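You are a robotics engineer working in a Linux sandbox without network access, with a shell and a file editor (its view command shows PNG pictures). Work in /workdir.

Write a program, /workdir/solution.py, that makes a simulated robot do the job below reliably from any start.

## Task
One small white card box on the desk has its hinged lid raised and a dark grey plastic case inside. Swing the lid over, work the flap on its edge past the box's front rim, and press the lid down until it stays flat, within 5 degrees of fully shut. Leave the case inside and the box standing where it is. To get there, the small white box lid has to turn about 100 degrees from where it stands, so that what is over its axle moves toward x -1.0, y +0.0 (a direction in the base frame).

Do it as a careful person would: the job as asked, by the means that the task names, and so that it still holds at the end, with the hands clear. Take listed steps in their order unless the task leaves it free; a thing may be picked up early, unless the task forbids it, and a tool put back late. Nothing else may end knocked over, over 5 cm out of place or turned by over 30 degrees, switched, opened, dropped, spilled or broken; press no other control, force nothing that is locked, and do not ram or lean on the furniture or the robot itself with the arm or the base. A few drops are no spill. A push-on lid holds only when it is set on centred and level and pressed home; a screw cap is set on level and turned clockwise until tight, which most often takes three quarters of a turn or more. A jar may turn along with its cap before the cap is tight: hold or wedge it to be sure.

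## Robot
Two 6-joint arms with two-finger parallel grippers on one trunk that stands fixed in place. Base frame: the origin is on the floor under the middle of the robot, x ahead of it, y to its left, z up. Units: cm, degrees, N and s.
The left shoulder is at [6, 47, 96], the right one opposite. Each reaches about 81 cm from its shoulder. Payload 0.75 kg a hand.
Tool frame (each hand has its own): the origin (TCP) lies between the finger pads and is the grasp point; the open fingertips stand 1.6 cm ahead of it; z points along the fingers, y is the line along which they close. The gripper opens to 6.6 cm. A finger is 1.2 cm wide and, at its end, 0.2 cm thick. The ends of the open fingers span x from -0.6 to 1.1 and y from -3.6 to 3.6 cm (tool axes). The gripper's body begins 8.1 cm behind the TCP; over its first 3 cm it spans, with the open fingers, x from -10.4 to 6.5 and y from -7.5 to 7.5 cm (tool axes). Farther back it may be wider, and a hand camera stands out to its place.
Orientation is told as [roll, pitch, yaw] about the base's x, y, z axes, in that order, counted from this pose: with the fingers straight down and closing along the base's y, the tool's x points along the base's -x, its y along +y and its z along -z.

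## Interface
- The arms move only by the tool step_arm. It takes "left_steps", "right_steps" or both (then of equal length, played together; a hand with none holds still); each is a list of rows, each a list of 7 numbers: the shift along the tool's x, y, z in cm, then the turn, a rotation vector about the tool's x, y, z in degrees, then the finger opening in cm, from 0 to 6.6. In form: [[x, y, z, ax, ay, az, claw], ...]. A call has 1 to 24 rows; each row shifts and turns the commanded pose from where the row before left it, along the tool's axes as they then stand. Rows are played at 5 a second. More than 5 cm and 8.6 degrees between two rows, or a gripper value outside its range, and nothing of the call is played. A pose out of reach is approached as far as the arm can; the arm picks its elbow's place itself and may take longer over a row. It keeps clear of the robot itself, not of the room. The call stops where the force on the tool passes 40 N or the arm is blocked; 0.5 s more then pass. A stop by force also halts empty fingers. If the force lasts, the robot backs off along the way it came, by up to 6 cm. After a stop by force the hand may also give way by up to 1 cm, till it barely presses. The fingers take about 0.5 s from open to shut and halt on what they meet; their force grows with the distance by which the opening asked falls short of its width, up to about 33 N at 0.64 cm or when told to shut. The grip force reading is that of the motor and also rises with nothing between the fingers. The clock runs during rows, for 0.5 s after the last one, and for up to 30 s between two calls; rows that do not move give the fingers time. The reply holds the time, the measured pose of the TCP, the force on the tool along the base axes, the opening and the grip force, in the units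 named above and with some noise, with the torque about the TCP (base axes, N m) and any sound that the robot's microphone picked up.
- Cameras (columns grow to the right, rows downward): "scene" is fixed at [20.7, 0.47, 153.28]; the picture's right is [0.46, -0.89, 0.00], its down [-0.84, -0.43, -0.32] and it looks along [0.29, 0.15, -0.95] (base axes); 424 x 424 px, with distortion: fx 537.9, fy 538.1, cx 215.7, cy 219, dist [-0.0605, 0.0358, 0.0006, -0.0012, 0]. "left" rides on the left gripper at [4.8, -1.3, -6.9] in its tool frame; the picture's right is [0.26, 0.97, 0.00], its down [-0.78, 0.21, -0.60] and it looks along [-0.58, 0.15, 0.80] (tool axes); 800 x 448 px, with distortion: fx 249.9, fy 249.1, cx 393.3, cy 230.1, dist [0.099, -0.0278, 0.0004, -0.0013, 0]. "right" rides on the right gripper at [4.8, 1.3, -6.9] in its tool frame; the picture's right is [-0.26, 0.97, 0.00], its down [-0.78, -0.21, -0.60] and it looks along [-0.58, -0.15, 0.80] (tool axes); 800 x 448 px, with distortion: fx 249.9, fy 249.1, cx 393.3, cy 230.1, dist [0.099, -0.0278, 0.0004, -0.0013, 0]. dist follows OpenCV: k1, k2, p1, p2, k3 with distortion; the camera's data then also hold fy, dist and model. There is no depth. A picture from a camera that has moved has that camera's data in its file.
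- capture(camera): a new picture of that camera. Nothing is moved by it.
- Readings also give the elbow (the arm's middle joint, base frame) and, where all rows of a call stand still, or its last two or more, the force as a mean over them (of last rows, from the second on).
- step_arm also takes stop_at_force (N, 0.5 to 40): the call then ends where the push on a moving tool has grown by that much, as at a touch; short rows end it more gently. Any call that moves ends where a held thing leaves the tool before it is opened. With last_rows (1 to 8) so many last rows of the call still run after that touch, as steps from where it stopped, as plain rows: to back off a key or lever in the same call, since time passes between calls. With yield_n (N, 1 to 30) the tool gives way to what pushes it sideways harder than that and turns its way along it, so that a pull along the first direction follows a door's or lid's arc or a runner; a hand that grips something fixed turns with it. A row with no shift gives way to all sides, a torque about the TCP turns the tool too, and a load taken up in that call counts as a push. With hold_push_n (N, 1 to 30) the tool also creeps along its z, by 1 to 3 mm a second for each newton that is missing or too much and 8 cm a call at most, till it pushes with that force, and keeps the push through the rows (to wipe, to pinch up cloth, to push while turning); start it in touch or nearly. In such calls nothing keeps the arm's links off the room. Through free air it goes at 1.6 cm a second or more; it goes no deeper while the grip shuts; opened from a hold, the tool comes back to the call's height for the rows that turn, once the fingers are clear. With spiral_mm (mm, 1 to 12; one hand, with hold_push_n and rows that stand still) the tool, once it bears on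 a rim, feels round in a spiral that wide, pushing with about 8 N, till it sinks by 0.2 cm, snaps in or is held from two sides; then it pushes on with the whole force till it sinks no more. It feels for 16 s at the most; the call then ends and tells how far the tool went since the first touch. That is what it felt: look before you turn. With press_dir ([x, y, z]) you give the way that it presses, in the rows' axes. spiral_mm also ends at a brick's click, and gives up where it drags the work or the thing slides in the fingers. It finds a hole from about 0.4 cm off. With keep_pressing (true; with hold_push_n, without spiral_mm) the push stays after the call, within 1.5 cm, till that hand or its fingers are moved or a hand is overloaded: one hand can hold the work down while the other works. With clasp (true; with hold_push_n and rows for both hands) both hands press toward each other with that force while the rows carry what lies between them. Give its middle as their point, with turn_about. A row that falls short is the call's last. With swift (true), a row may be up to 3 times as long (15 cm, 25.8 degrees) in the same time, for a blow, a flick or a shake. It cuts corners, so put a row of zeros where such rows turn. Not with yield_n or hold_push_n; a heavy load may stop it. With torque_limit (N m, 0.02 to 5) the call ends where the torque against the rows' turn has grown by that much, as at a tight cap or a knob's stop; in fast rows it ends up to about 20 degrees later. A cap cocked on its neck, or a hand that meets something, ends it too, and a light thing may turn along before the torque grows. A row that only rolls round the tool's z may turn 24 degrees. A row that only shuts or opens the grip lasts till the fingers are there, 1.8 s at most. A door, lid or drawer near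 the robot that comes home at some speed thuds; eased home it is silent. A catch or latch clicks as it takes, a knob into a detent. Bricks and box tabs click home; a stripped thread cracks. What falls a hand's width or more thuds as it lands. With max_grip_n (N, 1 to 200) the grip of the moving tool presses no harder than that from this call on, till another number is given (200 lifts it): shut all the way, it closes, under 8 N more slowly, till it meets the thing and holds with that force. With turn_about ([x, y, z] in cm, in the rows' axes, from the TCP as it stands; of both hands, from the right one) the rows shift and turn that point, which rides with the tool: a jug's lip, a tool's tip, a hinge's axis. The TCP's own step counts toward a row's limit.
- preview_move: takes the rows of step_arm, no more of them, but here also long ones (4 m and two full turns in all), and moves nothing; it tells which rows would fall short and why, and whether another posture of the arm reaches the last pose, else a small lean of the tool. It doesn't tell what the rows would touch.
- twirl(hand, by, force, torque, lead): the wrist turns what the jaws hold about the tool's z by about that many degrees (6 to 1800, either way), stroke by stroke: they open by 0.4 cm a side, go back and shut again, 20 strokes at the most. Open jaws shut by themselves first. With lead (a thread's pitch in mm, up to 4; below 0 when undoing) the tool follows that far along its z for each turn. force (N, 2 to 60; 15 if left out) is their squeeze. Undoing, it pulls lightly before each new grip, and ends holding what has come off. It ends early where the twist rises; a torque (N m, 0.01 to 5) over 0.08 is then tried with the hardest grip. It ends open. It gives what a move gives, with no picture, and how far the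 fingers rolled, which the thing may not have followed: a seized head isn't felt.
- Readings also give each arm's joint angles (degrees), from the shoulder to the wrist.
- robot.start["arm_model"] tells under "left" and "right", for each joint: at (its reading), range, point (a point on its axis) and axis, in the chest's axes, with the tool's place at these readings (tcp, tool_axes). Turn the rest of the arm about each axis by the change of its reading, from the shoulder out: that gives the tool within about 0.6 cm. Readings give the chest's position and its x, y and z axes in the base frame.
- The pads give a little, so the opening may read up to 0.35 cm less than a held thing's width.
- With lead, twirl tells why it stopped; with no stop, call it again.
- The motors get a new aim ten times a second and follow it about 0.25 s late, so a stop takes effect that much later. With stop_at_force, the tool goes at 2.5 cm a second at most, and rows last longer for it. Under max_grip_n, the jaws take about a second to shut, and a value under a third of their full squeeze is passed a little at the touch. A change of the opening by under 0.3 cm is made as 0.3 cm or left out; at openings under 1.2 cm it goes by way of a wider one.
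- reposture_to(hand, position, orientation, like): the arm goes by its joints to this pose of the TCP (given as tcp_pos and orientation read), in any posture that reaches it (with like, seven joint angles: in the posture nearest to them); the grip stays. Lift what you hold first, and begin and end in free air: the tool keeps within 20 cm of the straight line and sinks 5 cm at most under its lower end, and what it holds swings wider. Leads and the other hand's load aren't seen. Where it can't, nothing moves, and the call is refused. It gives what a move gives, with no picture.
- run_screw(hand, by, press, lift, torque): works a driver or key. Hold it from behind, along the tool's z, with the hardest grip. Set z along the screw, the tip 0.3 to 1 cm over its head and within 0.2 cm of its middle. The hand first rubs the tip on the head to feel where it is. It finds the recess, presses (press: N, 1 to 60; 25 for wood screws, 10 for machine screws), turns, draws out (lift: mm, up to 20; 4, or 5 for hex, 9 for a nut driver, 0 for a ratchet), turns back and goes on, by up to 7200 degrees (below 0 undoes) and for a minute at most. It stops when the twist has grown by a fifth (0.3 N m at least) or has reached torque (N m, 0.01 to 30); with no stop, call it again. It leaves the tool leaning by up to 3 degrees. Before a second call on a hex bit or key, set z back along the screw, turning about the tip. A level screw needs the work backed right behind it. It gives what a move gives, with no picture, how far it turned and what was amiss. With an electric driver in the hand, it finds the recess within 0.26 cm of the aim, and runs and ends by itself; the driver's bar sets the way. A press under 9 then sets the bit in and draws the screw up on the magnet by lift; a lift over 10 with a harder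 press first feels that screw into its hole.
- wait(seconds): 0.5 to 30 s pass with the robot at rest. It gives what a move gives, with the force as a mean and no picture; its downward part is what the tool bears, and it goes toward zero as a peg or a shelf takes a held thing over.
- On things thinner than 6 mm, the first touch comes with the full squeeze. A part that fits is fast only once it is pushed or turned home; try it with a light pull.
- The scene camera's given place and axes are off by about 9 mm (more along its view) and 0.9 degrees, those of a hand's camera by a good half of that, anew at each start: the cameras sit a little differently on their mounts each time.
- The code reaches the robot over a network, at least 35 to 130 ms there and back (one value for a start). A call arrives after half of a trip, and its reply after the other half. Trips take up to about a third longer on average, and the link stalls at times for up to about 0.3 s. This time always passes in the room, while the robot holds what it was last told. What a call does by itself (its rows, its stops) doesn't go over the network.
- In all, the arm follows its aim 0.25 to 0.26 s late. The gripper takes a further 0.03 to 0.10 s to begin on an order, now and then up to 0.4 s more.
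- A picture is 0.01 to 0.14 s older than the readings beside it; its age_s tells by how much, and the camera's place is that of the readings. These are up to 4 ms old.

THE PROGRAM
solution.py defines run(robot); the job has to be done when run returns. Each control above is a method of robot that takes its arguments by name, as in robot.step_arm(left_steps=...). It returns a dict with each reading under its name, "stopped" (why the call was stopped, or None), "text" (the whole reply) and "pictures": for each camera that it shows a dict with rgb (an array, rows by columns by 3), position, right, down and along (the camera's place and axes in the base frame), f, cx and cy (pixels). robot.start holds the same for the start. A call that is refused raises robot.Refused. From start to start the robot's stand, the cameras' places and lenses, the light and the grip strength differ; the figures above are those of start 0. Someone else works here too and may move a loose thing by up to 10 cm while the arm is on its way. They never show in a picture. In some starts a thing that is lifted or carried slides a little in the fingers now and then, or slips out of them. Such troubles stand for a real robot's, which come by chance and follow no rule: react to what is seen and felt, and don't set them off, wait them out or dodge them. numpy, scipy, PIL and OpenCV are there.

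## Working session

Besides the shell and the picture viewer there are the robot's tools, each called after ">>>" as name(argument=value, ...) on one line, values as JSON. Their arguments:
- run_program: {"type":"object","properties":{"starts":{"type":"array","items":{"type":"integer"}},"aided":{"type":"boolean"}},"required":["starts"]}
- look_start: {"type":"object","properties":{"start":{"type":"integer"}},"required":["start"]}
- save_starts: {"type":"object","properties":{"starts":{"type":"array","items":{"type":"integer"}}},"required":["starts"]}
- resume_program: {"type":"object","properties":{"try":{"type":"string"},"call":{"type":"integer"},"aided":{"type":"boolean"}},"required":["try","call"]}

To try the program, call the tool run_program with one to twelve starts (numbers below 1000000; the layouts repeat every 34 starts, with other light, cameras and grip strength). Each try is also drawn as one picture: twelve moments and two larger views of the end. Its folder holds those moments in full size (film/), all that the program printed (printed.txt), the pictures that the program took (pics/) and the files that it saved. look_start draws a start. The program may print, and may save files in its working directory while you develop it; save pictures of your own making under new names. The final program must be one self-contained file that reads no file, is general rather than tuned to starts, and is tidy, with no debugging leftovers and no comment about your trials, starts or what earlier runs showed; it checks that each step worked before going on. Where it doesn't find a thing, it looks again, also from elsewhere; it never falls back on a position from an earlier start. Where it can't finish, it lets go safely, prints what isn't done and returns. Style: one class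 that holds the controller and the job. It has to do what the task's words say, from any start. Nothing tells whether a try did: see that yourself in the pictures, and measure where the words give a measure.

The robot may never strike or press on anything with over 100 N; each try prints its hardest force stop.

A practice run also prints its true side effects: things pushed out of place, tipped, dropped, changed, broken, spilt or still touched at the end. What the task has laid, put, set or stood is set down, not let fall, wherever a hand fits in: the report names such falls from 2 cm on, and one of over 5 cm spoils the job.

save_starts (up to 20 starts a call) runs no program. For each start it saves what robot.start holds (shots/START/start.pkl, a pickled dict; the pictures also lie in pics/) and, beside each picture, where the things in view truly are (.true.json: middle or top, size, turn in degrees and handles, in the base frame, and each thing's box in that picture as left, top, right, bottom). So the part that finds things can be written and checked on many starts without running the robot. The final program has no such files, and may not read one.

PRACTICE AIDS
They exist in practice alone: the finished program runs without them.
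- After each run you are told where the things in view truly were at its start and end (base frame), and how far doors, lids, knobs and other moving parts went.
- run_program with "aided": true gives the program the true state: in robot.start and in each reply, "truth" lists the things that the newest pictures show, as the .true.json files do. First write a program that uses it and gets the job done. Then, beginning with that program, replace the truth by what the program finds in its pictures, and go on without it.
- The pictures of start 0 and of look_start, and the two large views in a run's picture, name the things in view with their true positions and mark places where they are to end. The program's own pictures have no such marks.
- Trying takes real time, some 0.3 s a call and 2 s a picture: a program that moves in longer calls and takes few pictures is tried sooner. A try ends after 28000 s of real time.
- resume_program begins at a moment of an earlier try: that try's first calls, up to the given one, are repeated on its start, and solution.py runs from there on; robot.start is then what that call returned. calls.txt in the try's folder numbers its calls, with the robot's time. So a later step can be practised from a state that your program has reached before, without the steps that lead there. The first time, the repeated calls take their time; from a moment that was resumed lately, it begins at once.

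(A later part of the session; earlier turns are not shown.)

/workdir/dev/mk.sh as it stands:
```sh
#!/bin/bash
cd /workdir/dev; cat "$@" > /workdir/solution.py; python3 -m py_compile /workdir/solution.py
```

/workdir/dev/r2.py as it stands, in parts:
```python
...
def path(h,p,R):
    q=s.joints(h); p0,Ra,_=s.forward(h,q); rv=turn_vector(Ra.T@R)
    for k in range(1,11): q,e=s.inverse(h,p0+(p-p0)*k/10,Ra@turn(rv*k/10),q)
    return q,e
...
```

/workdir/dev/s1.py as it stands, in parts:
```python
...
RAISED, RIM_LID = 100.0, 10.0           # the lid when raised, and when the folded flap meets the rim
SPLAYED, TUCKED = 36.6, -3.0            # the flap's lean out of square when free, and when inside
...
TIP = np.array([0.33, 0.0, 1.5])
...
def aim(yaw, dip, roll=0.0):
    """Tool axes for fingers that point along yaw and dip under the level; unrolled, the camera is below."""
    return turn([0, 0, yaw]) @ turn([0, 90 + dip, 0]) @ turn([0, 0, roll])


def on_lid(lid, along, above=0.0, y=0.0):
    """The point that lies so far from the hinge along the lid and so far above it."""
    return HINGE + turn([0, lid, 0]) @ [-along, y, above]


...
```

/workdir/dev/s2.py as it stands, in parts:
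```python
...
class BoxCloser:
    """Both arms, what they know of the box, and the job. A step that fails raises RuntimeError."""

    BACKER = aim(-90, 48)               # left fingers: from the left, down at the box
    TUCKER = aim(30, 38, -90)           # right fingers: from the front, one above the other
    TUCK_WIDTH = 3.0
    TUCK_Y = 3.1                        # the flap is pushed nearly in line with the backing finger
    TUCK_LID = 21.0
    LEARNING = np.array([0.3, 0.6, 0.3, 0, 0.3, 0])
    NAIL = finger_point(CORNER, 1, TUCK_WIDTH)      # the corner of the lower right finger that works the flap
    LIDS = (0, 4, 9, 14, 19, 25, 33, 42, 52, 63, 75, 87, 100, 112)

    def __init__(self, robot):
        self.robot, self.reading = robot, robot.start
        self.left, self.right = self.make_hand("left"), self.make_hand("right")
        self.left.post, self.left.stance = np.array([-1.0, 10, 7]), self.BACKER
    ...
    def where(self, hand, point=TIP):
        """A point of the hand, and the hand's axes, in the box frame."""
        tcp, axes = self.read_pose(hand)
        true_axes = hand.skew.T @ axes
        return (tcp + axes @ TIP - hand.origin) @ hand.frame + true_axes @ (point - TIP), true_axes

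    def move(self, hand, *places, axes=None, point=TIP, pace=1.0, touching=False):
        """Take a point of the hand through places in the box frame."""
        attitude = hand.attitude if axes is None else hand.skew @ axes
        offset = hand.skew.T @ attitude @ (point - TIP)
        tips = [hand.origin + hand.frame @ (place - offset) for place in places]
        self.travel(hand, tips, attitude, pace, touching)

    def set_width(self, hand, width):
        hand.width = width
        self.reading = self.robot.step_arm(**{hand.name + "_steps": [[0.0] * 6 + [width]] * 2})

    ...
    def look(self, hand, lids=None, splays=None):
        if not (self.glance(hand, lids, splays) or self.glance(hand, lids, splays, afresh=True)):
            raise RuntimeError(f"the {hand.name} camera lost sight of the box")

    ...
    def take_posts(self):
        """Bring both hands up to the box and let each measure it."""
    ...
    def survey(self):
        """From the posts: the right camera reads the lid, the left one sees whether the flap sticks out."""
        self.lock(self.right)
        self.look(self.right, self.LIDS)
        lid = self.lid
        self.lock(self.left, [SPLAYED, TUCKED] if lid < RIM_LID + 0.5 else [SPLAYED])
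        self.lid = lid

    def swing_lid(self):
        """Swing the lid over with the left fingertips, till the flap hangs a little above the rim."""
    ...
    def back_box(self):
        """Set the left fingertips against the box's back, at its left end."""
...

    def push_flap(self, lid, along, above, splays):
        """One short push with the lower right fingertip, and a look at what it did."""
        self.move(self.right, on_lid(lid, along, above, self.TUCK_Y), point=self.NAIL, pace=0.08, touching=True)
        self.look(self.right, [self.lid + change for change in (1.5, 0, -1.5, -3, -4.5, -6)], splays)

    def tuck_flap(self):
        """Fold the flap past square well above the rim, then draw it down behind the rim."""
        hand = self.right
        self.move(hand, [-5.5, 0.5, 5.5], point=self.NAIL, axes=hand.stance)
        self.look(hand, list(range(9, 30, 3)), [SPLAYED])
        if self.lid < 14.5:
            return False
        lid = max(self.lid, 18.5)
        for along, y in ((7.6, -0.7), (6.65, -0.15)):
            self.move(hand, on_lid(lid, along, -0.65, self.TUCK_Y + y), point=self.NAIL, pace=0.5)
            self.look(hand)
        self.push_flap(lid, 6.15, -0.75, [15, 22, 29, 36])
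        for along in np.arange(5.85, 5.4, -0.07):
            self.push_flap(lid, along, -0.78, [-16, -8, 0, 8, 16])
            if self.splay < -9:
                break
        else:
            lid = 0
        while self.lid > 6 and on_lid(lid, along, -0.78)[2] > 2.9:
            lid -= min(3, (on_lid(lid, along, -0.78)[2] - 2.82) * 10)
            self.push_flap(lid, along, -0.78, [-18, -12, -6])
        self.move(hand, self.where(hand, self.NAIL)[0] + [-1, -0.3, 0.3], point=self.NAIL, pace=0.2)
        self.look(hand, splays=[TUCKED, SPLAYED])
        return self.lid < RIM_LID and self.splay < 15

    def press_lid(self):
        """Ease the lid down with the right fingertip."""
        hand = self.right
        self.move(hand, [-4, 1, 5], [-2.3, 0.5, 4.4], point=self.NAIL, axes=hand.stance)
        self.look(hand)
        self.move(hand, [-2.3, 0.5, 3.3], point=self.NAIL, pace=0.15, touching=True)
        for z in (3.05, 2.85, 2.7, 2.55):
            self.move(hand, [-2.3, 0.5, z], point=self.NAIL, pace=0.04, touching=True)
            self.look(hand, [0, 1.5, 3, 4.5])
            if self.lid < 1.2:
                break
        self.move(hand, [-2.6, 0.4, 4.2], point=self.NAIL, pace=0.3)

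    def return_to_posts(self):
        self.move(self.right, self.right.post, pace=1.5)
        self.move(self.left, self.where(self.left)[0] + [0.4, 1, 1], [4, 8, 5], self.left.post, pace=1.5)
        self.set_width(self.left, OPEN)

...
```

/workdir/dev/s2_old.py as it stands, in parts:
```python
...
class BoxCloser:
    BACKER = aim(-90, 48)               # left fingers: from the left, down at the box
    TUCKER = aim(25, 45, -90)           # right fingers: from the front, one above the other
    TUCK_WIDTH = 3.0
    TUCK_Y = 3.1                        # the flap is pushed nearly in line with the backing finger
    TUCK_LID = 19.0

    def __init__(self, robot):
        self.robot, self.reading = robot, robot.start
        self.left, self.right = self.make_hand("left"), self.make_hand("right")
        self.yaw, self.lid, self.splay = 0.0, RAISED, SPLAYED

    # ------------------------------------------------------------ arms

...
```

```bash
cd /workdir && cut -c1-230 runs/016_start0/log.txt | sed -n 1,90p
```

```text
== take_posts
scene True [50.   6.1 71.9] 0.8 TRUE [50.4, 6.0, 71.9] -90.0 lid 99.6 splay 36.6
t=5.4 r -> [-9. -3. 12.] err [ 0.04  0.11 -0.03]  
t=9.2 l -> [-3. 16. 12.] err [-0.17 -0.11 -0.07]  
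t=10.6 l -> [-6. 19. 12.] err [ 0.15 -0.07  0.47]  
t=12.1 l -> [-6. 13. 14.] err [-0.03  0.01  0.02]  
t=13.7 l -> [-1. 20. 14.] err [-0.08 -0.08 -0.04]  
scene False [50.   6.1 71.9] 0.8 TRUE [50.4, 6.0, 71.9] -90.0 lid 99.6 splay 36.6
t=15.9 r -> [-8.  -3.5  8. ] err [ 0.23 -0.21 -0.12]  
  #2 r ok  lid 99.6 sp 40 [105  28  23] [105  28  23] at [-10.    -2.63   8.65] d [-1.66  1.96  1.95]  skew [ 2.7  4.1 -6.8] TRUE [50.4, 6.0, 71.9] -90.0 lid 99.6 splay 36.6
t=18.6 r -> [-8.  -3.5  6.5] err [0.12 0.05 0.22]  
t=20.4 l -> [-1.  10.   8.5] err [-0.05  0.05  0.09]  
  #4 l ok  lid 99.0 sp 37 [176  47  41] [188  47  43] at [-2.1   9.77  9.43] d [-1.05 -0.28  0.84]  skew [-0.9 -0.7  1. ] TRUE [50.4, 6.0, 71.9] -90.0 lid 99.6 splay 36.6
t=22.2 l -> [-1. 10.  7.] err [ 0.07 -0.05 -0.06]  
== survey
  #6 r ok  lid 100.0 sp 35 [153  39  42] [160  39  42] at [-8.1  -4.24  5.44] d [ 0.16  0.05 -0.1 ]  skew [ 2.8  3.2 -6.7] TRUE [50.4, 6.0, 71.9] -90.0 lid 99.6 splay 36.6
  #7 r ok  lid 100.0 sp 34 [154  39  42] [160  39  42] at [-8.08 -4.23  5.45] d [0.02 0.01 0.01]  skew [ 2.8  3.1 -6.7] TRUE [50.4, 6.0, 71.9] -90.0 lid 99.6 splay 36.6
  #9 l ok  lid 99.0 sp 35 [134  63  43] [147  63  44] at [-0.73  9.98  6.99] d [0.2  0.03 0.06]  skew [-0.8 -1.7  1.8] TRUE [50.4, 6.0, 71.9] -90.0 lid 99.6 splay 36.6
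== swing_lid
t=28.1 l -> [5.99 8.   7.  ] err [ 0.01  0.03 -0.16]  
  #10 l ok  lid 100.1 sp 35 [98 20  0] [184  24   0] at [6.07 8.16 7.21] d [0.07 0.5  0.04]  skew [-1.5 -1.4 -0.2] TRUE [50.4, 6.0, 71.9] -90.0 lid 99.6 splay 36.6
t=30.5 l -> [6.19 3.   7.35] err [ 0.04 -0.08 -0.08]  
t=35.2 l -> [-0.96  3.    5.88] err [-0.1   0.07 -0.13]  
  #11 r ok  lid 32.9 sp 34 [145  64  28] [154  69  32] at [-7.91 -4.19  5.45] d [ 0.02 -0.02 -0.04]  skew [ 2.8  3.3 -6.7] TRUE [50.4, 6.0, 71.9] -90.0 lid 32.4 splay 36.9
t=37.4 l -> [-1.48  2.7   5.26] err [-0.01  0.03  0.17]  
  #12 r ok  lid 25.3 sp 36 [145  77  43] [145  81  43] at [-7.89 -4.2   5.42] d [ 0.  0. -0.]  skew [ 2.7  3.3 -6.8] TRUE [50.4, 6.0, 71.9] -90.0 lid 25.1 splay 36.9
t=38.7 l -> [-1.63  2.73  5.13] err [-0.13  0.11 -0.08]  
  #13 r ok  lid 20.4 sp 37 [140  71  43] [141  86  44] at [-7.89 -4.18  5.41] d [-0.02  0.02 -0.  ]  skew [ 2.6  3.3 -6.6] TRUE [50.4, 6.0, 71.9] -90.0 lid 20.3 splay 36.9
t=40.5 l -> [-1.76  3.65  6.55] err [ 0.04 -0.18  0.05]  
== back_box
t=42.7 l -> [4.4 6.  1.6] err [-0.32 -0.1  -0.27]  
  #14 l ok  lid 19.9 sp 40 [62 14  1] [97 14 23] at [4.09 5.52 1.27] d [ 0.01 -0.38 -0.07]  skew [-1.3 -1.5  1.2] TRUE [50.4, 6.0, 71.9] -90.0 lid 20.0 splay 36.9
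t=44.2 l -> [4.3 3.7 1.7] err [ 0.1  -0.05 -0.16]  
  #15 l ok  lid 20.0 sp 40 [67 38  2] [134  44  17] at [4.41 3.63 1.48] d [ 0.02 -0.02 -0.06]  skew [-1.5 -1.6  1.6] TRUE [50.4, 6.0, 71.9] -90.0 lid 20.0 splay 36.9
t=45.9 l -> [3.92 3.7  1.7 ] err [-0.07  0.05 -0.34]  
== tuck_flap
t=47.8 r -> [-5.5  0.5  5.5] err [0.01 0.01 0.13]  
  #16 r ok  lid 20.2 sp 37 [67 53 34] [67 54 34] at [-5.32  0.36  5.77] d [ 0.18 -0.15  0.14]  skew [ 2.8  3.7 -5.9] TRUE [50.4, 6.0, 71.9] -90.0 lid 20.0 splay 36.9
t=49.9 r -> [-4.23  2.4   4.67] err [ 0.1  -0.05 -0.1 ]  
  #17 r ok  lid 20.2 sp 36 [58 48 28] [58 48 28] at [-4.14  2.33  4.62] d [-0.01 -0.03  0.05] s 1.43 o 0.96 skew [ 2.9  4.  -5.7] TRUE [50.4, 6.0, 71.9] -90.0 lid 19.9 splay 36.9
t=51.4 r -> [-3.34  2.95  4.34] err [-0.02 -0.12 -0.05]  
  #18 r ok  lid 20.2 sp 35 [51 47 23] [51 47 23] at [-3.32  2.82  4.28] d [ 0.03 -0.02 -0.01] s 0.94 o 0.23 skew [ 3.1  4.1 -5.5] TRUE [50.4, 6.0, 71.9] -90.0 lid 19.9 splay 36.5
t=53.7 r -> [-2.9   3.1   4.07] err [-0.02  0.12 -0.05]  
  #19 r ok  lid 19.4 sp 14 [48 46 20] [49 46 20] at [-2.9   3.21  4.02] d [ 0.02 -0.01 -0.  ] s 0.68 o 0.10 skew [ 3.3  4.1 -5.7] TRUE [50.3, 6.1, 71.9] -90.0 lid 19.0 splay 12.5
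t=55.5 r -> [-2.63  3.1   3.94] err [-0.08  0.18 -0.07]  
  #20 r ok  lid 14.7 sp 8 [47 47 20] [47 47 20] at [-2.77  3.26  3.87] d [-0.06 -0.02 -0.  ] s 0.26 o 0.09 skew [ 3.5  3.9 -5.9] TRUE [50.4, 6.1, 72.0] -90.0 lid 13.9 splay 6.2
t=57.0 r -> [-2.56  3.1   3.92] err [-0.14  0.29 -0.06]  
  #21 r ok  lid 14.5 sp 1 [47 47 20] [47 47 20] at [-2.74  3.25  3.85] d [-0.04 -0.15  0.  ] s 0.24 o 0.10 skew [ 3.6  3.9 -6.7] TRUE [50.3, 6.2, 72.0] -91.0 lid 13.9 splay 0.1
t=58.7 r -> [-2.5   3.1   3.89] err [-0.18  0.24 -0.09]  
  #22 r ok  lid 13.4 sp -7 [46 45 19] [47 47 19] at [-2.74  3.53  3.75] d [-0.07  0.19 -0.05] s 0.22 o 0.11 skew [ 3.7  4.1 -4.3] TRUE [50.6, 6.0, 72.0] -89.0 lid 13.3 splay -6.4
t=60.8 r -> [-2.43  3.1   3.87] err [-0.34  0.28 -0.35]  
  #23 r ok  lid 10.6 sp -1 [26 47 19] [26 47 19] at [-2.82  3.51  3.49] d [-0.05  0.13 -0.03] s 0.21 o 0.12 skew [ 3.8  4.  -3. ] TRUE [50.7, 6.0, 72.0] -87.0 lid 10.4 splay -0.1
t=62.5 r -> [-2.37  3.1   3.84] err [-0.39  0.24 -0.46]  
  #24 r ok  lid 10.1 sp 1 [26 47 19] [26 48 19] at [-2.84  3.49  3.43] d [-0.09  0.15  0.05] s 0.21 o 0.13 skew [ 3.8  3.9 -1.8] TRUE [50.9, 5.9, 72.0] -86.0 lid 9.8 splay 2.6
t=64.3 r -> [-2.3   3.1   3.82] err [-0.46  0.29 -0.39]  
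  #25 r ok  lid 9.8 sp 0 [26 48 19] [26 48 19] at [-2.84  3.49  3.4 ] d [-0.08  0.09 -0.03] s 0.21 o 0.12 skew [ 3.7  3.7 -1. ] TRUE [51.0, 5.8, 72.0] -85.0 lid 9.7 splay 2.2
t=66.0 r -> [-2.24  3.1   3.8 ] err [-0.31  0.11 -0.41]  
  #26 r ok  lid 10.9 sp -15 [39 22  9] [42 52 19] at [-2.54  3.19  3.43] d [ 0.   -0.02  0.05] s 0.27 o -0.10 skew [3.7 3.9 2.3] TRUE [51.3, 5.7, 71.9] -82.0 lid 19.5 splay -14.4
t=68.4 r -> [-2.29  3.1   3.51] err [ 0.05 -0.31 -0.36]  
  #27 r ok  lid 12.2 sp -9 [40 28 11] [41 54 20] at [-2.42  2.7   3.12] d [-0.17 -0.09 -0.03] s 0.69 o -0.27 skew [3.7 3.8 2.4] TRUE [51.3, 5.7, 71.9] -82.0 lid 21.7 splay 36.6
t=70.6 r -> [-2.33  3.1   3.23] err [ 0.27  0.03 -0.07]  
  #28 r ok  lid 14.3 sp -3 [38 28  5] [40 53 17] at [-1.99  2.9   3.22] d [ 0.07 -0.23  0.06] s 0.69 o -0.75 skew [3.7 3.9 2.3] TRUE [51.3, 5.7, 71.9] -82.0 lid 21.8 splay 36.6
t=72.8 r -> [-2.35  3.1   2.94] err [ 0.45 -0.3   0.05]  
  #29 r ok  lid 13.7 sp -4 [39 24  8] [39 55 18] at [-1.93  2.74  2.97] d [-0.03 -0.07 -0.03] s 0.89 o -0.83 skew [3.7 4.  2.5] TRUE [51.3, 5.7, 71.9] -82.0 lid 21.8 splay 36.6
t=74.7 r -> [-2.35  3.1   2.83] err [ 0.47 -0.26 -0.04]  
  #30 r ok  lid 12.9 sp -7 [38 29  9] [38 55 18] at [-1.84  2.82  2.77] d [ 0.05 -0.02 -0.02] s 1.05 o -0.89 skew [3.8 3.9 2.5] TRUE [51.3, 5.7, 71.9] -82.0 lid 21.8 splay 36.8
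t=77.5 r -> [-2.84  2.52  3.07] err [-0.07 -0.05 -0.28]  
  #31 r ok  lid 12.1 sp -2 [39 30 17] [46 56 26] at [-2.9   2.3   2.77] d [ 0.02 -0.17 -0.02] s 1.08 o 0.07 skew [3.8 3.8 3.1] TRUE [51.2, 5.7, 71.9] -81.0 lid 21.8 splay 36.8
== return_to_posts
t=79.8 r -> [-8.  -3.5  6.5] err [-0.07 -0.01  0.23]  
t=82.0 l -> [-1. 10.  7.] err [ 0.12 -0.16  0.39]  
== survey
  #33 r BAD lid 9.8 sp -1 [39 53 33] [99 97 44] at [-8.82 -4.38  5.61] d [0. 0. 0.]  skew [3.8 3.8 3.1] TRUE [51.2, 5.7, 71.9] -81.0 lid 21.8 splay 36.8
  #35 r ok  lid 22.3 sp -3 [94 62 39] [104  70  45] at [-9.91 -2.35  5.42] d [-1.08  2.03 -0.19]  skew [2.6 3.7 1.6] TRUE [51.2, 5.7, 71.9] -81.0 lid 21.8 splay 36.8
  #36 r ok  lid 22.1 sp -4 [97 61 38] [103  70  45] at [-9.91 -2.33  5.48] d [-0.    0.02  0.06]  skew [2.6 3.8 1.6] TRUE [51.2, 5.7, 71.9] -81.0 lid 21.8 splay 36.8
  #38 l ok  lid 21.3 sp 35 [ 85 107  42] [101 108  42] at [-0.43 10.28  7.47] d [0.47 0.31 0.1 ]  skew [-0.9 -1.5  9.9] TRUE [51.2, 5.7, 71.9] -81.0 lid 21.8 splay 36.8
== back_box
t=93.7 l -> [4.4 6.  1.6] err [-0.08  0.1   0.01]  
  #39 l ok  lid 21.7 sp 39 [63 13  3] [104  13  23] at [3.96 5.63 1.56] d [-0.37 -0.47 -0.05]  skew [-0.8 -1.5 10.1] TRUE [51.2, 5.7, 71.9] -81.0 lid 21.8 splay 36.8
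t=95.2 l -> [4.3 3.7 1.7] err [-0.03  0.1  -0.09]  
  #40 l ok  lid 21.9 sp 37 [69 39  3] [115  39  19] at [4.12 3.75 1.59] d [-0.15 -0.05 -0.02]  skew [-0.5 -1.7 10.7] TRUE [51.2, 5.7, 71.9] -81.0 lid 21.8 splay 36.8
t=96.8 l -> [3.92 3.7  1.7 ] err [ 0.02  0.04 -0.16]  
== tuck_flap
t=99.0 r -> [-5.5  0.5  5.5] err [-0.03  0.13  0.08]  
  #41 r ok  lid 22.0 sp 37 [74 56 37] [74 57 37] at [-5.16 -0.13  5.41] d [ 0.37 -0.75 -0.17]  skew [3.  3.5 2.1] TRUE [51.2, 5.7, 71.9] -81.0 lid 21.8 splay 36.8
t=101.2 r -> [-4.16  2.4   4.89] err [ 0.01 -0.01  0.  ]  
  #42 r ok  lid 22.1 sp 36 [55 48 24] [55 49 24] at [-3.72  2.19  5.01] d [ 0.43 -0.2   0.11] s 1.05 o 0.91 skew [3.2 3.7 2.5] TRUE [51.2, 5.7, 71.9] -81.0 lid 21.8 splay 36.8
t=102.4 r -> [-3.28  2.95  4.54] err [-0.01 -0.    0.08]  
  #43 r ok  lid 22.0 sp 35 [54 46 20] [54 47 21] at [-3.18  2.85  4.62] d [ 0.11 -0.09 -0.  ] s 0.79 o 0.30 skew [3.3 3.8 2.8] TRUE [51.2, 5.7, 71.9] -81.0 lid 21.8 splay 36.8
t=104.7 r -> [-2.85  3.1   4.26] err [-0.24  0.12 -0.  ]  
```

```bash
cd /workdir && cat dev/r2.py; cat dev/dv.py; python3 - <<'E'
import pickle,numpy as np
s=pickle.load(open('shots/0/start.pkl','rb'))
m=s['arm_model']['right']
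for k in m: print(k,m[k])
E
cat shots/0/*scene*.true.json 2>/dev/null | head -c 2500; ls shots/0 runs/016_start0 | head -30; ls runs/016_start0/film
```

```text
import pickle
exec(open('/workdir/dev/s1.py').read()); exec(open('/workdir/dev/s2.py').read())
st=pickle.load(open('/workdir/shots/0/start.pkl','rb'))
s=BoxCloser(SimpleNamespace(start=st))
def path(h,p,R):
    q=s.joints(h); p0,Ra,_=s.forward(h,q); rv=turn_vector(Ra.T@R)
    for k in range(1,11): q,e=s.inverse(h,p0+(p-p0)*k/10,Ra@turn(rv*k/10),q)
    return q,e
if __name__=='__main__':
  for h,off,oris in((s.left,[3.8,3.,1.3],[(-90,48,0),(-80,48,0),(-70,48,0),(-90,40,0)]),(s.right,[-1.8,4.3,4.5],[(25,45,-90),(25,35,-90),(35,45,-90),(35,35,-90),(45,40,-90),(15,35,-90)])):
    for o in oris:
        print(h.name,o)
        for b in((50.4,6),(45.4,-4),(45.4,1),(57,6),(50,16),(45,-12),(40,0),(55,-4)):
            R=aim(*o); q,e=path(h,np.r_[b,70.65]+off-R@TIP,R); print('   ',b,q.round(),e)
import pickle, json
def draw(pic,fit,s=2,view=None):
    im=pic['rgb'][...,::-1].copy()
    if view is not None: im[cv2.morphologyEx(view,cv2.MORPH_GRADIENT,np.ones((2,2)))>0]=(255,255,0)
    im=cv2.resize(im,None,fx=s,fy=s,interpolation=cv2.INTER_CUBIC)
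    if fit is not None:
      for p,ok,g in zip(*fit.dbg):
        if np.abs(p).max()<3000: cv2.circle(im,tuple(np.round((p+0.5)*s-0.5).astype(int)),1,(0,200,0) if g else (0,0,255) if ok else (255,0,255),-1)
    return im
def loadpic(f):
    p=json.load(open(f.replace('.png','.json'))); p={k:np.array(v) if isinstance(v,list) else v for k,v in p.items()}
    p['rgb']=cv2.imread(f)[...,::-1].copy(); return p
def grid(ims,c,out='/tmp/m.png'):
    ims=list(ims)
    while len(ims)%c: ims.append(ims[0]*0)
    cv2.imwrite(out,np.vstack([np.hstack(ims[i:i+c]) for i in range(0,len(ims),c)]))
def things(t):
    if t is None: return {}
    if isinstance(t,dict): t=t.get('things',t)
    return {a['name']:a for a in t}
at [43.81, 21.53, 0.0, 82.02, 0.19, 77.23, 43.7]
range [[-175.0, 175.0], [-104.0, 70.0], [0.0, 0.0], [2.0, 178.0], [-175.0, 175.0], [-105.0, 126.0], [-175.0, 175.0]]
point [[6.0, -47.0, -4.81], [6.0, -47.0, 0.0], [6.0, -47.0, 0.0], [17.94, -35.54, 25.72], [31.98, -22.08, 21.03], [38.99, -15.35, 18.69], [38.86, -15.43, 8.21]]
axis [[0.0, 0.0, 1.0], [-0.6922, 0.7217, 0.0], [0.0, 0.0, 0.0], [-0.6922, 0.7217, 0.0], [0.7016, 0.6729, -0.2345], [-0.6917, 0.7222, 0.0032], [-0.0122, -0.0073, -0.9999]]
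slides [False, False, False, False, False, False, False]
tcp [38.76, -15.5, -1.29]
tool_axes [[-0.9999, -0.0002, 0.0114], [-0.0003, 1.0, -0.0073], [-0.0114, -0.0073, -0.9999]]
runs/016_start0:
calls.txt
film
film.png
fit_001.jpg
fit_001.pkl
fit_002.jpg
fit_002.pkl
fit_003.jpg
fit_003.pkl
fit_004.jpg
fit_004.pkl
fit_005.jpg
fit_005.pkl
fit_006.jpg
fit_006.pkl
fit_007.jpg
fit_007.pkl
fit_008.jpg
fit_008.pkl
fit_009.jpg
fit_009.pkl
fit_010.jpg
fit_010.pkl
fit_011.jpg
fit_011.pkl
fit_012.jpg
fit_012.pkl
fit_013.jpg
fit_013.pkl
00_0s.png
01_14s.png
02_35s.png
03_57s.png
04_80s.png
05_105s.png
06_125s.png
07_156s.png
08_194s.png
09_240s.png
10_266s.png
11_311s.png
```

```bash
cd /workdir && for s in 1 3; do echo START $s; awk '/== tuck_flap/{p=1} /== return_to/{p=0} p' runs/016_start$s/log.txt | grep -v '^t=' | sed -e 's/\[[ 0-9]*\] \[[ 0-9]*\]//' -e 's/ d \[[^]]*\]//' -e 's/skew \[[^]]*\]//' | cut -c1-150 | head -45; done
```

```text
START 1
== tuck_flap
  #28 r ok  lid 21.1 sp 37  at [-5.32  0.63  5.55]   TRUE [45.3, -4.0, 71.9] -89.0 lid 21.0 splay 36.9
  #29 r ok  lid 21.1 sp 37  at [-4.13  2.42  4.67] s 1.50 o 0.90  TRUE [45.3, -4.0, 71.9] -89.0 lid 21.0 splay 36.9
  #30 r ok  lid 21.1 sp 36  at [-3.25  2.95  4.4 ] s 0.89 o 0.21  TRUE [45.4, -4.0, 71.9] -90.0 lid 20.9 splay 35.1
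  #31 r ok  lid 19.5 sp 18  at [-2.98  2.97  4.1 ] s 0.68 o 0.16  TRUE [45.4, -3.9, 71.9] -91.0 lid 19.4 splay 18.3
  #32 r ok  lid 15.4 sp 11  at [-2.76  3.1   4.01] s 0.21 o 0.12  TRUE [45.4, -3.8, 72.0] -91.0 lid 14.9 splay 10.8
  #33 r ok  lid 14.7 sp 12  at [-2.77  3.14  3.91] s 0.24 o 0.10  TRUE [45.5, -3.8, 72.0] -92.0 lid 14.0 splay 10.9
  #34 r ok  lid 14.4 sp 5  at [-2.77  3.14  3.87] s 0.23 o 0.11  TRUE [45.5, -3.6, 72.0] -93.0 lid 14.0 splay 4.8
  #35 r ok  lid 14.3 sp -4  at [-2.74  3.14  3.83] s 0.23 o 0.11  TRUE [45.5, -3.6, 72.0] -93.0 lid 13.9 splay -3.1
  #36 r ok  lid 14.6 sp -7  at [-2.72  3.18  3.85] s 0.23 o 0.10  TRUE [45.5, -3.5, 72.0] -94.0 lid 14.0 splay -7.6
  #37 r ok  lid 10.5 sp -8  at [-2.35  3.19  3.81] s -0.16 o -0.32  TRUE [45.5, -3.6, 71.9] -93.0 lid 24.6 splay -12.2
  #38 r ok  lid 9.8 sp -8  at [-2.24  3.19  3.82] s -0.25 o -0.44  TRUE [45.5, -3.7, 71.9] -93.0 lid 26.4 splay 30.7
  #39 r ok  lid 10.5 sp 37  at [-3.26  2.7   3.81] s 0.33 o 0.51  TRUE [45.5, -3.7, 71.9] -93.0 lid 26.4 splay 36.8
== tuck_flap
  #52 r ok  lid 20.1 sp 37  at [-5.67  0.86  5.6 ]   TRUE [45.5, -3.7, 71.9] -92.0 lid 20.0 splay 36.8
  #53 r ok  lid 20.1 sp 37  at [-4.18  2.43  4.6 ] s 1.48 o 0.95  TRUE [45.5, -3.7, 71.9] -92.0 lid 20.0 splay 36.8
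  #54 r ok  lid 20.1 sp 37  at [-3.36  3.07  4.41] s 0.90 o 0.34  TRUE [45.5, -3.7, 71.9] -92.0 lid 20.0 splay 36.8
  #55 r ok  lid 19.6 sp 19  at [-2.97  3.21  4.11] s 0.69 o 0.12  TRUE [45.5, -3.7, 71.9] -93.0 lid 19.3 splay 17.8
  #56 r ok  lid 14.3 sp 7  at [-2.78  3.16  3.9 ] s 0.21 o 0.13  TRUE [45.5, -3.7, 72.0] -93.0 lid 14.0 splay 7.4
  #57 r ok  lid 14.6 sp 9  at [-2.77  3.19  3.9 ] s 0.23 o 0.10  TRUE [45.5, -3.6, 72.0] -94.0 lid 14.0 splay 7.9
  #58 r ok  lid 14.4 sp 8  at [-2.77  3.2   3.88] s 0.23 o 0.11  TRUE [45.5, -3.5, 72.0] -94.0 lid 14.0 splay 7.9
  #59 r ok  lid 12.7 sp 6  at [-2.81  3.14  3.72] s 0.21 o 0.12  TRUE [45.6, -3.4, 72.0] -94.0 lid 12.2 splay 6.0
  #60 r ok  lid 13.0 sp 2  at [-2.78  3.17  3.72] s 0.22 o 0.11  TRUE [45.6, -3.3, 72.0] -95.0 lid 12.5 splay 1.3
  #61 r ok  lid 13.6 sp -12  at [-2.72  3.18  3.73] s 0.25 o 0.11  TRUE [45.6, -3.2, 72.0] -96.0 lid 13.3 splay -11.6
  #62 r ok  lid 11.3 sp -12  at [-2.47  3.93  3.62] s 0.12 o -0.19  TRUE [46.0, -3.8, 71.9] -90.0 lid 22.8 splay -4.9
  #63 r ok  lid 14.3 sp -0  at [-2.58  2.72  2.96] s 1.04 o -0.26  TRUE [46.0, -3.8, 71.9] -90.0 lid 23.9 splay 36.8
  #64 r ok  lid 13.4 sp -5  at [-2.51  2.73  2.91] s 1.02 o -0.26  TRUE [46.0, -3.8, 71.9] -90.0 lid 23.9 splay 36.8
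  #65 r ok  lid 13.8 sp -3  at [-2.36  3.11  2.76] s 1.16 o -0.47  TRUE [46.0, -3.8, 71.9] -90.0 lid 23.9 splay 36.8
  #66 r ok  lid 14.3 sp 37  at [-3.45  2.35  2.79] s 1.45 o -0.43  TRUE [46.0, -3.8, 71.9] -89.0 lid 23.9 splay 36.8
== tuck_flap
  #74 r ok  lid 23.7 sp 37  at [-5.5   0.68  5.57]   TRUE [46.0, -3.8, 71.9] -89.0 lid 23.4 splay 36.8
  #75 r ok  lid 23.6 sp 37  at [-4.1   2.42  5.17]   TRUE [46.0, -3.8, 71.9] -89.0 lid 23.4 splay 36.8
  #76 r ok  lid 23.6 sp 38  at [-3.23  2.89  4.68] s 0.95 o 0.21  TRUE [46.0, -3.8, 71.9] -89.0 lid 23.4 splay 36.8
  #77 r ok  lid 23.4 sp 18  at [-2.93  3.05  4.35] s 0.85 o 0.10  TRUE [46.0, -3.8, 71.9] -90.0 lid 23.1 splay 15.0
  #78 r ok  lid 23.2 sp 1  at [-2.72  3.08  4.24] s 0.79 o 0.11  TRUE [46.0, -3.8, 71.9] -89.0 lid 23.0 splay 0.8
  #79 r ok  lid 16.9 sp 8  at [-2.71  3.08  4.15] s 0.21 o 0.11  TRUE [46.1, -3.8, 72.0] -90.0 lid 16.6 splay 7.6
  #80 r ok  lid 15.7 sp 8  at [-2.74  3.07  4.03] s 0.21 o 0.11  TRUE [46.1, -3.7, 72.0] -90.0 lid 15.2 splay 7.5
  #81 r ok  lid 15.8 sp 3  at [-2.72  3.09  4.01] s 0.22 o 0.10  TRUE [46.2, -3.6, 72.0] -91.0 lid 15.3 splay 2.8
  #82 r ok  lid 16.6 sp -10  at [-2.66  3.25  4.06] s 0.22 o 0.10  TRUE [46.3, -3.6, 72.0] -91.0 lid 16.2 splay -9.3
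  #83 r ok  lid 13.9 sp -12  at [-2.7   3.25  3.76] s 0.25 o 0.10  TRUE [46.3, -3.6, 72.0] -91.0 lid 13.7 splay -12.3
  #84 r ok  lid 9.6 sp -11  at [-2.79  3.23  3.29] s 0.28 o 0.11  TRUE [46.4, -3.6, 72.0] -90.0 lid 9.4 splay -10.9
  #85 r ok  lid 9.2 sp -12  at [-2.37  3.12  3.25] s 0.30 o -0.30  TRUE [46.4, -3.8, 72.0] -88.0 lid 20.3 splay -5.0
  #86 r ok  lid 11.1 sp -13  at [-2.06  2.73  3.03] s 0.70 o -0.58  TRUE [46.4, -3.9, 71.9] -88.0 lid 21.4 splay 36.8
  #87 r ok  lid 11.5 sp -13  at [-2.42  2.85  2.81] s 0.96 o -0.20  TRUE [46.4, -3.9, 71.9] -87.0 lid 21.4 splay 36.8
  #88 r ok  lid 12.2 sp -1  at [-3.52  2.63  2.91] s 1.07 o 0.69  TRUE [46.4, -3.9, 71.9] -87.0 lid 21.4 splay 36.8
START 3
== tuck_flap
  #15 r ok  lid 20.9 sp 37  at [-5.56  0.48  5.05]   TRUE [50.4, 6.0, 71.9] -90.0 lid 20.6 splay 36.9
  #16 r ok  lid 20.8 sp 37  at [-4.23  2.34  4.63] s 1.58 o 0.94  TRUE [50.4, 6.0, 71.9] -90.0 lid 20.6 splay 36.9
  #17 r ok  lid 20.8 sp 35  at [-3.3   2.98  4.22] s 1.01 o 0.14  TRUE [50.4, 6.0, 71.9] -90.0 lid 20.5 splay 34.0
  #18 r ok  lid 20.4 sp 20  at [-2.99  3.03  4.27] s 0.66 o 0.19  TRUE [50.4, 6.1, 71.9] -90.0 lid 20.3 splay 23.9
  #19 r ok  lid 20.0 sp 5  at [-2.75  3.14  4.12] s 0.57 o 0.09  TRUE [50.4, 6.1, 71.9] -91.0 lid 19.5 splay 5.4
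  #20 r ok  lid 15.9 sp 7  at [-2.72  3.13  4.02] s 0.23 o 0.09  TRUE [50.5, 6.1, 72.0] -90.0 lid 15.4 splay 7.2
  #21 r ok  lid 15.8 sp 7  at [-2.72  3.14  4.01] s 0.23 o 0.09  TRUE [50.5, 6.2, 72.0] -91.0 lid 15.4 splay 7.2
  #22 r ok  lid 16.0 sp 1  at [-2.69  3.19  3.98] s 0.27 o 0.07  TRUE [50.5, 6.3, 72.0] -91.0 lid 15.4 splay 0.8
  #23 r ok  lid 15.9 sp -7  at [-2.66  3.19  3.95] s 0.27 o 0.08  TRUE [50.5, 6.3, 72.0] -92.0 lid 15.5 splay -6.8
  #24 r ok  lid 16.5 sp -12  at [-2.64  3.17  4.01] s 0.25 o 0.09  TRUE [50.5, 6.4, 72.0] -92.0 lid 16.1 splay -11.0
  #25 r ok  lid 21.0 sp -16  at [-2.23  2.56  3.64] s 1.05 o -0.24  TRUE [50.5, 6.3, 71.9] -92.0 lid 25.8 splay 36.5
  #26 r ok  lid 23.5 sp -7  at [-2.39  3.08  3.43] s 1.47 o -0.35  TRUE [50.5, 6.3, 71.9] -92.0 lid 25.8 splay 36.8
  #27 r ok  lid 25.0 sp 1  at [-2.4   3.28  3.09] s 1.86 o -0.74  TRUE [50.5, 6.3, 71.9] -92.0 lid 25.8 splay 36.8
  #28 r ok  lid 25.2 sp -2  at [-2.54  3.21  2.69] s 2.34 o -0.65  TRUE [50.5, 6.3, 71.9] -92.0 lid 25.8 splay 36.8
  #29 r ok  lid 24.3 sp 37  at [-3.44  3.12  2.78]   TRUE [50.5, 6.3, 71.9] -91.0 lid 23.9 splay 36.8
== tuck_flap
  #37 r ok  lid 23.7 sp 37  at [-5.83  0.53  5.4 ]   TRUE [50.5, 6.2, 71.9] -91.0 lid 23.4 splay 36.8
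  #38 r ok  lid 23.7 sp 37  at [-4.08  2.4   4.92] s 1.58 o 0.84  TRUE [50.5, 6.2, 71.9] -91.0 lid 23.3 splay 36.8
  #39 r ok  lid 23.6 sp 37  at [-3.18  3.09  4.74] s 0.89 o 0.25  TRUE [50.5, 6.2, 71.9] -91.0 lid 23.3 splay 36.8
  #40 r ok  lid 23.6 sp 19  at [-2.74  3.19  4.58] s 0.57 o 0.09  TRUE [50.5, 6.3, 71.9] -91.0 lid 23.1 splay 17.0
  #41 r ok  lid 19.9 sp 1  at [-2.58  3.19  4.42] s 0.22 o 0.08  TRUE [50.5, 6.2, 72.0] -91.0 lid 19.6 splay 2.0
  #42 r ok  lid 19.8 sp 1  at [-2.58  3.18  4.42] s 0.21 o 0.08  TRUE [50.5, 6.3, 72.0] -91.0 lid 19.5 splay 2.2
  #43 r ok  lid 19.0 sp 2  at [-2.61  3.18  4.32] s 0.22 o 0.08  TRUE [50.5, 6.3, 72.0] -91.0 lid 18.4 splay 1.8
  #44 r ok  lid 19.2 sp -4  at [-2.58  3.2   4.33] s 0.23 o 0.07  TRUE [50.5, 6.4, 72.0] -92.0 lid 18.8 splay -3.1
  #45 r ok  lid 19.4 sp -2  at [-2.58  3.69  4.39] s 0.18 o 0.09  TRUE [50.9, 6.1, 72.0] -87.0 lid 19.3 splay 0.9
  #46 r ok  lid 14.8 sp -9  at [-2.68  3.67  3.9 ] s 0.21 o 0.09  TRUE [51.4, 5.9, 72.0] -83.0 lid 14.6 splay -7.9
  #47 r ok  lid 10.9 sp -16  at [-2.35  3.27  3.84] s -0.12 o -0.33  TRUE [51.7, 5.8, 71.9] -79.0 lid 25.0 splay -2.3
  #48 r ok  lid 10.1 sp -18  at [-2.27  3.14  3.77] s -0.10 o -0.43  TRUE [51.7, 5.8, 71.9] -78.0 lid 25.5 splay 36.8
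  #49 r ok  lid 9.9 sp -18  at [-2.31  2.89  3.55] s 0.10 o -0.36  TRUE [51.7, 5.8, 71.9] -78.0 lid 25.5 splay 36.8
  #50 r ok  lid 8.9 sp -18  at [-2.1   3.03  3.55] s 0.04 o -0.60  TRUE [51.7, 5.8, 71.9] -78.0 lid 25.5 splay 36.8
  #51 r ok  lid 8.3 sp -18  at [-2.04  2.59  3.17] s 0.38 o -0.61  TRUE [51.7, 5.8, 71.9] -78.0 lid 25.5 splay 36.8
  #52 r ok  lid 10.9 sp -13  at [-2.19  2.97  2.93] s 0.79 o -0.45  TRUE [51.7, 5.8, 71.9] -78.0 lid 25.5 splay 36.8
  #53 r ok  lid 11.6 sp -2  at [-3.17  2.04  3.05] s 0.79 o 0.40  TRUE [51.7, 5.7, 71.9] -78.0 lid 25.5 splay 36.8
== tuck_flap
  #66 r ok  lid 22.6 sp 37  at [-5.09  0.15  6.07]   TRUE [51.7, 5.7, 71.9] -78.0 lid 22.5 splay 36.8
  #67 r ok  lid 22.7 sp 38  at [-4.05  2.19  4.83] s 1.52 o 0.82  TRUE [51.7, 5.7, 71.9] -78.0 lid 22.5 splay 36.8
  #68 r ok  lid 22.7 sp 37  at [-3.22  2.83  4.53] s 0.94 o 0.17  TRUE [51.7, 5.7, 71.9] -78.0 lid 22.5 splay 35.9
  #69 r ok  lid 22.3 sp 12  at [-2.82  3.07  4.25] s 0.75 o 0.08  TRUE [51.7, 5.8, 71.9] -79.0 lid 21.9 splay 10.8
  #70 r ok  lid 16.6 sp 5  at [-2.7   3.03  4.1 ] s 0.22 o 0.09  TRUE [51.7, 5.8, 72.0] -79.0 lid 16.2 splay 5.9
  #71 r ok  lid 16.4 sp -7  at [-2.66  3.1   4.  ] s 0.26 o 0.08  TRUE [51.8, 5.9, 72.0] -79.0 lid 15.9 splay -7.1
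  #72 r ok  lid 16.5 sp -12  at [-2.64  3.14  3.99] s 0.27 o 0.08  TRUE [51.8, 5.9, 72.0] -79.0 lid 16.1 splay -11.8
  #73 r ok  lid 13.8 sp -20  at [-2.64  3.19  3.56] s 0.43 o 0.08  TRUE [52.0, 5.8, 72.0] -77.0 lid 13.6 splay -20.0
  #74 r ok  lid 18.6 sp -4  at [-2.62  3.14  3.27] s 1.21 o -0.16  TRUE [52.1, 5.7, 71.9] -76.0 lid 19.0 splay 1.2
  #75 r ok  lid 18.0 sp 0  at [-2.53  2.78  3.06] s 1.29 o -0.38  TRUE [52.1, 5.7, 71.9] -76.0 lid 20.1 splay 36.7
```

```bash
cd /workdir && cat > dev/r3.py <<'E'
exec(open('/workdir/dev/r2.py').read().split("if __name__")[0])
h=s.right
for b in((50.4,6),(45.4,-4),(45.4,1)):
    print(b)
    for yaw in(15,25,35,45,55):
        row=[]
        for dip in(35,40,45,50,55,60):
            R=aim(yaw,dip,-90); q,e=path(h,np.r_[b,70.65]+[-2.4,3.1,2.5]-R@TIP,R)
            row.append('%4.0f %4.0f %4.0f %s'%(q[1],q[2],q[4],' ' if e else 'X'))
        print('  ',yaw,' |'.join(row))
h=s.left
print('left as tucker')
for b in((50.4,6),(45.4,-4),(45.4,1)):
    print(b)
    for yaw in(-15,-25,-35,-45,-55):
        row=[]
        for dip in(35,40,45,50,55,60):
            R=aim(yaw,dip,90); q,e=path(h,np.r_[b,70.65]+[-2.4,-3.1,2.5]-R@TIP,R)
            row.append('%4.0f %4.0f %4.0f %s'%(q[1],q[2],q[4],' ' if e else 'X'))
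        print('  ',yaw,' |'.join(row))
E
python3 dev/r3.py
```

```text
(50.4, 6)
   15   70   42   43 X |  70   39   44 X |  70   34   47 X |  70   28   52 X |  70   31   53 X |  70    2   78 X
   25   68   54   31   |  68   51   32   |  69   46   35   |  70   39   41 X |  70   31   48 X |  70   31   52 X
   35   65   62   20   |  65   58   20   |  66   54   24   |  67   47   31   |  70   39   40 X |  70   27   51 X
   45   63   66   10   |  63   62   10   |  64   58   16   |  65   52   25   |  68   43   34   |  70   32   46 X
   55   62   67    5 X |  62   64    4   |  63   59   13   |  65   53   23   |  67   45   33   |  70   33   45 X
(45.4, -4)
   15   54   88   39   |  52   87   35   |  52   85   33   |  51   82   32   |  51   79   33   |  52   76   36  
   25   51   94   32   |  50   92   27   |  49   90   24   |  49   87   23   |  49   84   25   |  50   80   29  
   35   50   98   28   |  48   96   21   |  48   94   16   |  47   91   14   |  48   87   17   |  48   83   23  
   45   49  101   25   |  47   99   17   |  47   96   10   |  46   93    6   |  47   89   11   |  48   84   19  
   55   49  102   25 X |  47  100   17 X |  47   97    9 X |  46   93    3   |  47   89   10   |  47   85   18  
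(45.4, 1)
   15   60   73   41   |  59   71   38   |  58   69   38   |  58   66   38   |  59   63   41   |  60   58   45  
   25   57   81   32   |  56   79   29   |  55   76   28   |  55   73   29   |  56   69   32   |  57   64   37  
   35   54   86   25   |  54   84   20   |  53   81   18   |  53   77   20   |  54   73   24   |  55   68   31  
   45   53   89   20   |  52   87   13   |  52   84    9   |  52   80   11   |  53   76   18   |  54   70   27  
   55   53   90   18 X |  52   88   10 X |  51   85   -1   |  52   81    7   |  52   76   16   |  54   71   25  
left as tucker
(50.4, 6)
   -15   54   86   35   |  53   84   31   |  53   82   29   |  52   79   29   |  53   76   31   |  54   71   35  
   -25   52   91   28   |  51   89   23   |  51   87   20   |  50   84   20   |  51   80   23   |  52   75   28  
   -35   51   95   24   |  50   93   17   |  49   90   11   |  49   87   11   |  50   83   16   |  51   78   23  
   -45   50   96   22   |  49   94   14   |  49   91    5   |  49   88    4   |  49   84   12   |  50   79   21  
   -55   50   98   25 X |  49   96   17 X |  49   91   -9   |  49   88    8   |  49   83   14   |  50   79   22  
(45.4, -4)
   -15   65   62   43   |  64   60   42   |  64   58   42   |  64   54   44   |  65   49   47   |  67   43   52  
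   -25   61   71   33   |  60   69   31   |  60   66   31   |  60   62   33   |  61   57   38   |  63   51   44  
   -35   58   78   24   |  57   75   21   |  57   72   21   |  58   68   24   |  59   63   30   |  61   57   37  
   -45   56   81   17   |  56   79   12   |  56   75   11   |  56   71   16   |  57   66   24   |  59   60   32  
   -55   56   83   14 X |  55   80    5   |  55   77    3   |  55   73   12   |  57   67   21   |  59   61   30  
(45.4, 1)
   -15   57   79   40   |  56   78   37   |  55   76   35   |  55   73   36   |  55   70   37   |  56   66   41  
   -25   54   86   32   |  53   84   28   |  53   82   26   |  53   79   26   |  53   75   29   |  54   71   34  
   -35   52   91   26   |  51   89   20   |  51   86   17   |  51   83   17   |  51   79   21   |  52   74   27  
   -45   51   94   22   |  50   92   14   |  50   89    8   |  50   85    9   |  50   81   15   |  51   76   23  
   -55   51   95   21 X |  50   93   13 X |  49   90    5 X |  49   86    5   |  50   82   13   |  51   77   22  
```

View /workdir/runs/016_start0/film/03_57s.png

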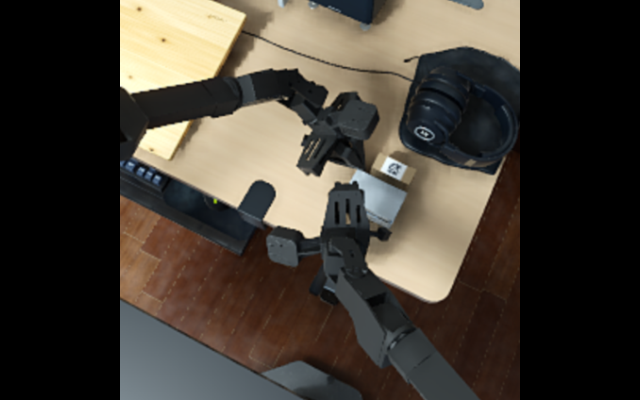

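```bash
cd /workdir && cp dev/s2.py dev/s2_b.py && python3 - <<'E'
p='dev/s2.py'; s=open(p).read()
s=s.replace("TUCKER = aim(30, 38, -90) ","TUCKER = aim(35, 48, -90) ").replace("TUCK_WIDTH = 3.0","TUCK_WIDTH = 1.1").replace("TUCK_Y = 3.1 ","TUCK_Y = 3.3 ").replace("TUCK_LID = 21.0","TUCK_LID = 19.0")
a=s.index("    def push_flap"); b=s.index("    def press_lid")
s=s[:a]+'''    def push_flap(self, lid, along, above, splays):
        """One short push with the lower right fingertip, and a look at what it did."""
        self.move(self.right, on_lid(lid, along, above, self.TUCK_Y), point=self.NAIL, pace=0.08, touching=True)
        self.look(self.right, [lid + change for change in (3, 1.5, 0, -1.5, -3, -4.5)], splays)

    def tuck_flap(self):
        """Take the lid's edge between the right fingertips: the lower one folds the flap past square,
        the upper one keeps the lid from jumping up, and then brings it down with the flap behind the rim."""
        hand = self.right
        self.move(hand, [-5.5, 0.5, 5.5], point=self.NAIL, axes=hand.stance)
        self.look(hand, list(range(9, 30, 3)), [SPLAYED])
        if self.lid < 14:
            return False
        lid = self.lid
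        for along, y in ((7.6, -0.7), (6.7, -0.15)):
            self.move(hand, on_lid(lid, along, -0.45, self.TUCK_Y + y), point=self.NAIL, pace=0.5)
            self.look(hand)
        self.push_flap(lid, 6.05, -0.45, [15, 22, 29, 36])
        lid = min(lid, 18)
        for along in np.arange(5.7, 5.25, -0.1):
            self.push_flap(lid, along, -0.55, [-18, -10, -2, 6, 14])
            if self.splay < -11:
                break
        while on_lid(lid, along, -0.65)[2] > 2.7:
            lid -= min(4, (on_lid(lid, along, -0.65)[2] - 2.62) * 10)
            self.push_flap(lid, along, -0.65, [-18, -12, -6])
        self.move(hand, self.where(hand, self.NAIL)[0] + [-1, -0.3, 0.2], point=self.NAIL, pace=0.2)
        self.look(hand, splays=[TUCKED, SPLAYED])
        return self.lid < RIM_LID and self.splay < 15

'''+s[b:]
open(p,'w').write(s)
E
cat > dev/x4.py <<'E'

class One(Dbg):
    def run(self):
        self.take_posts(); self.survey()
        self.set_width(self.left, 0.0); self.set_width(self.right, self.TUCK_WIDTH)
        self.swing_lid(); self.back_box()
        if self.tuck_flap(): self.press_lid()
        self.return_to_posts(); self.survey()
def run(robot):
    One(robot).run()
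E
cat > dev/tl.sh <<'E'
#!/bin/bash
for d in "$@"; do echo "## $d"; awk '/== tuck_flap/{p=1} /== return_to/{p=0} p' /workdir/runs/$d/log.txt | sed -e 's/\] \[[ 0-9]*\] at/] at/' -e 's/ d \[[^]]*\]//' -e 's/skew \[[^]]*\]//' -e 's/  */ /g' | cut -c1-150; done
E
chmod +x dev/tl.sh; dev/mk.sh s1.py s2.py dv.py dbg.py x4.py
```

```text
(no output)
```

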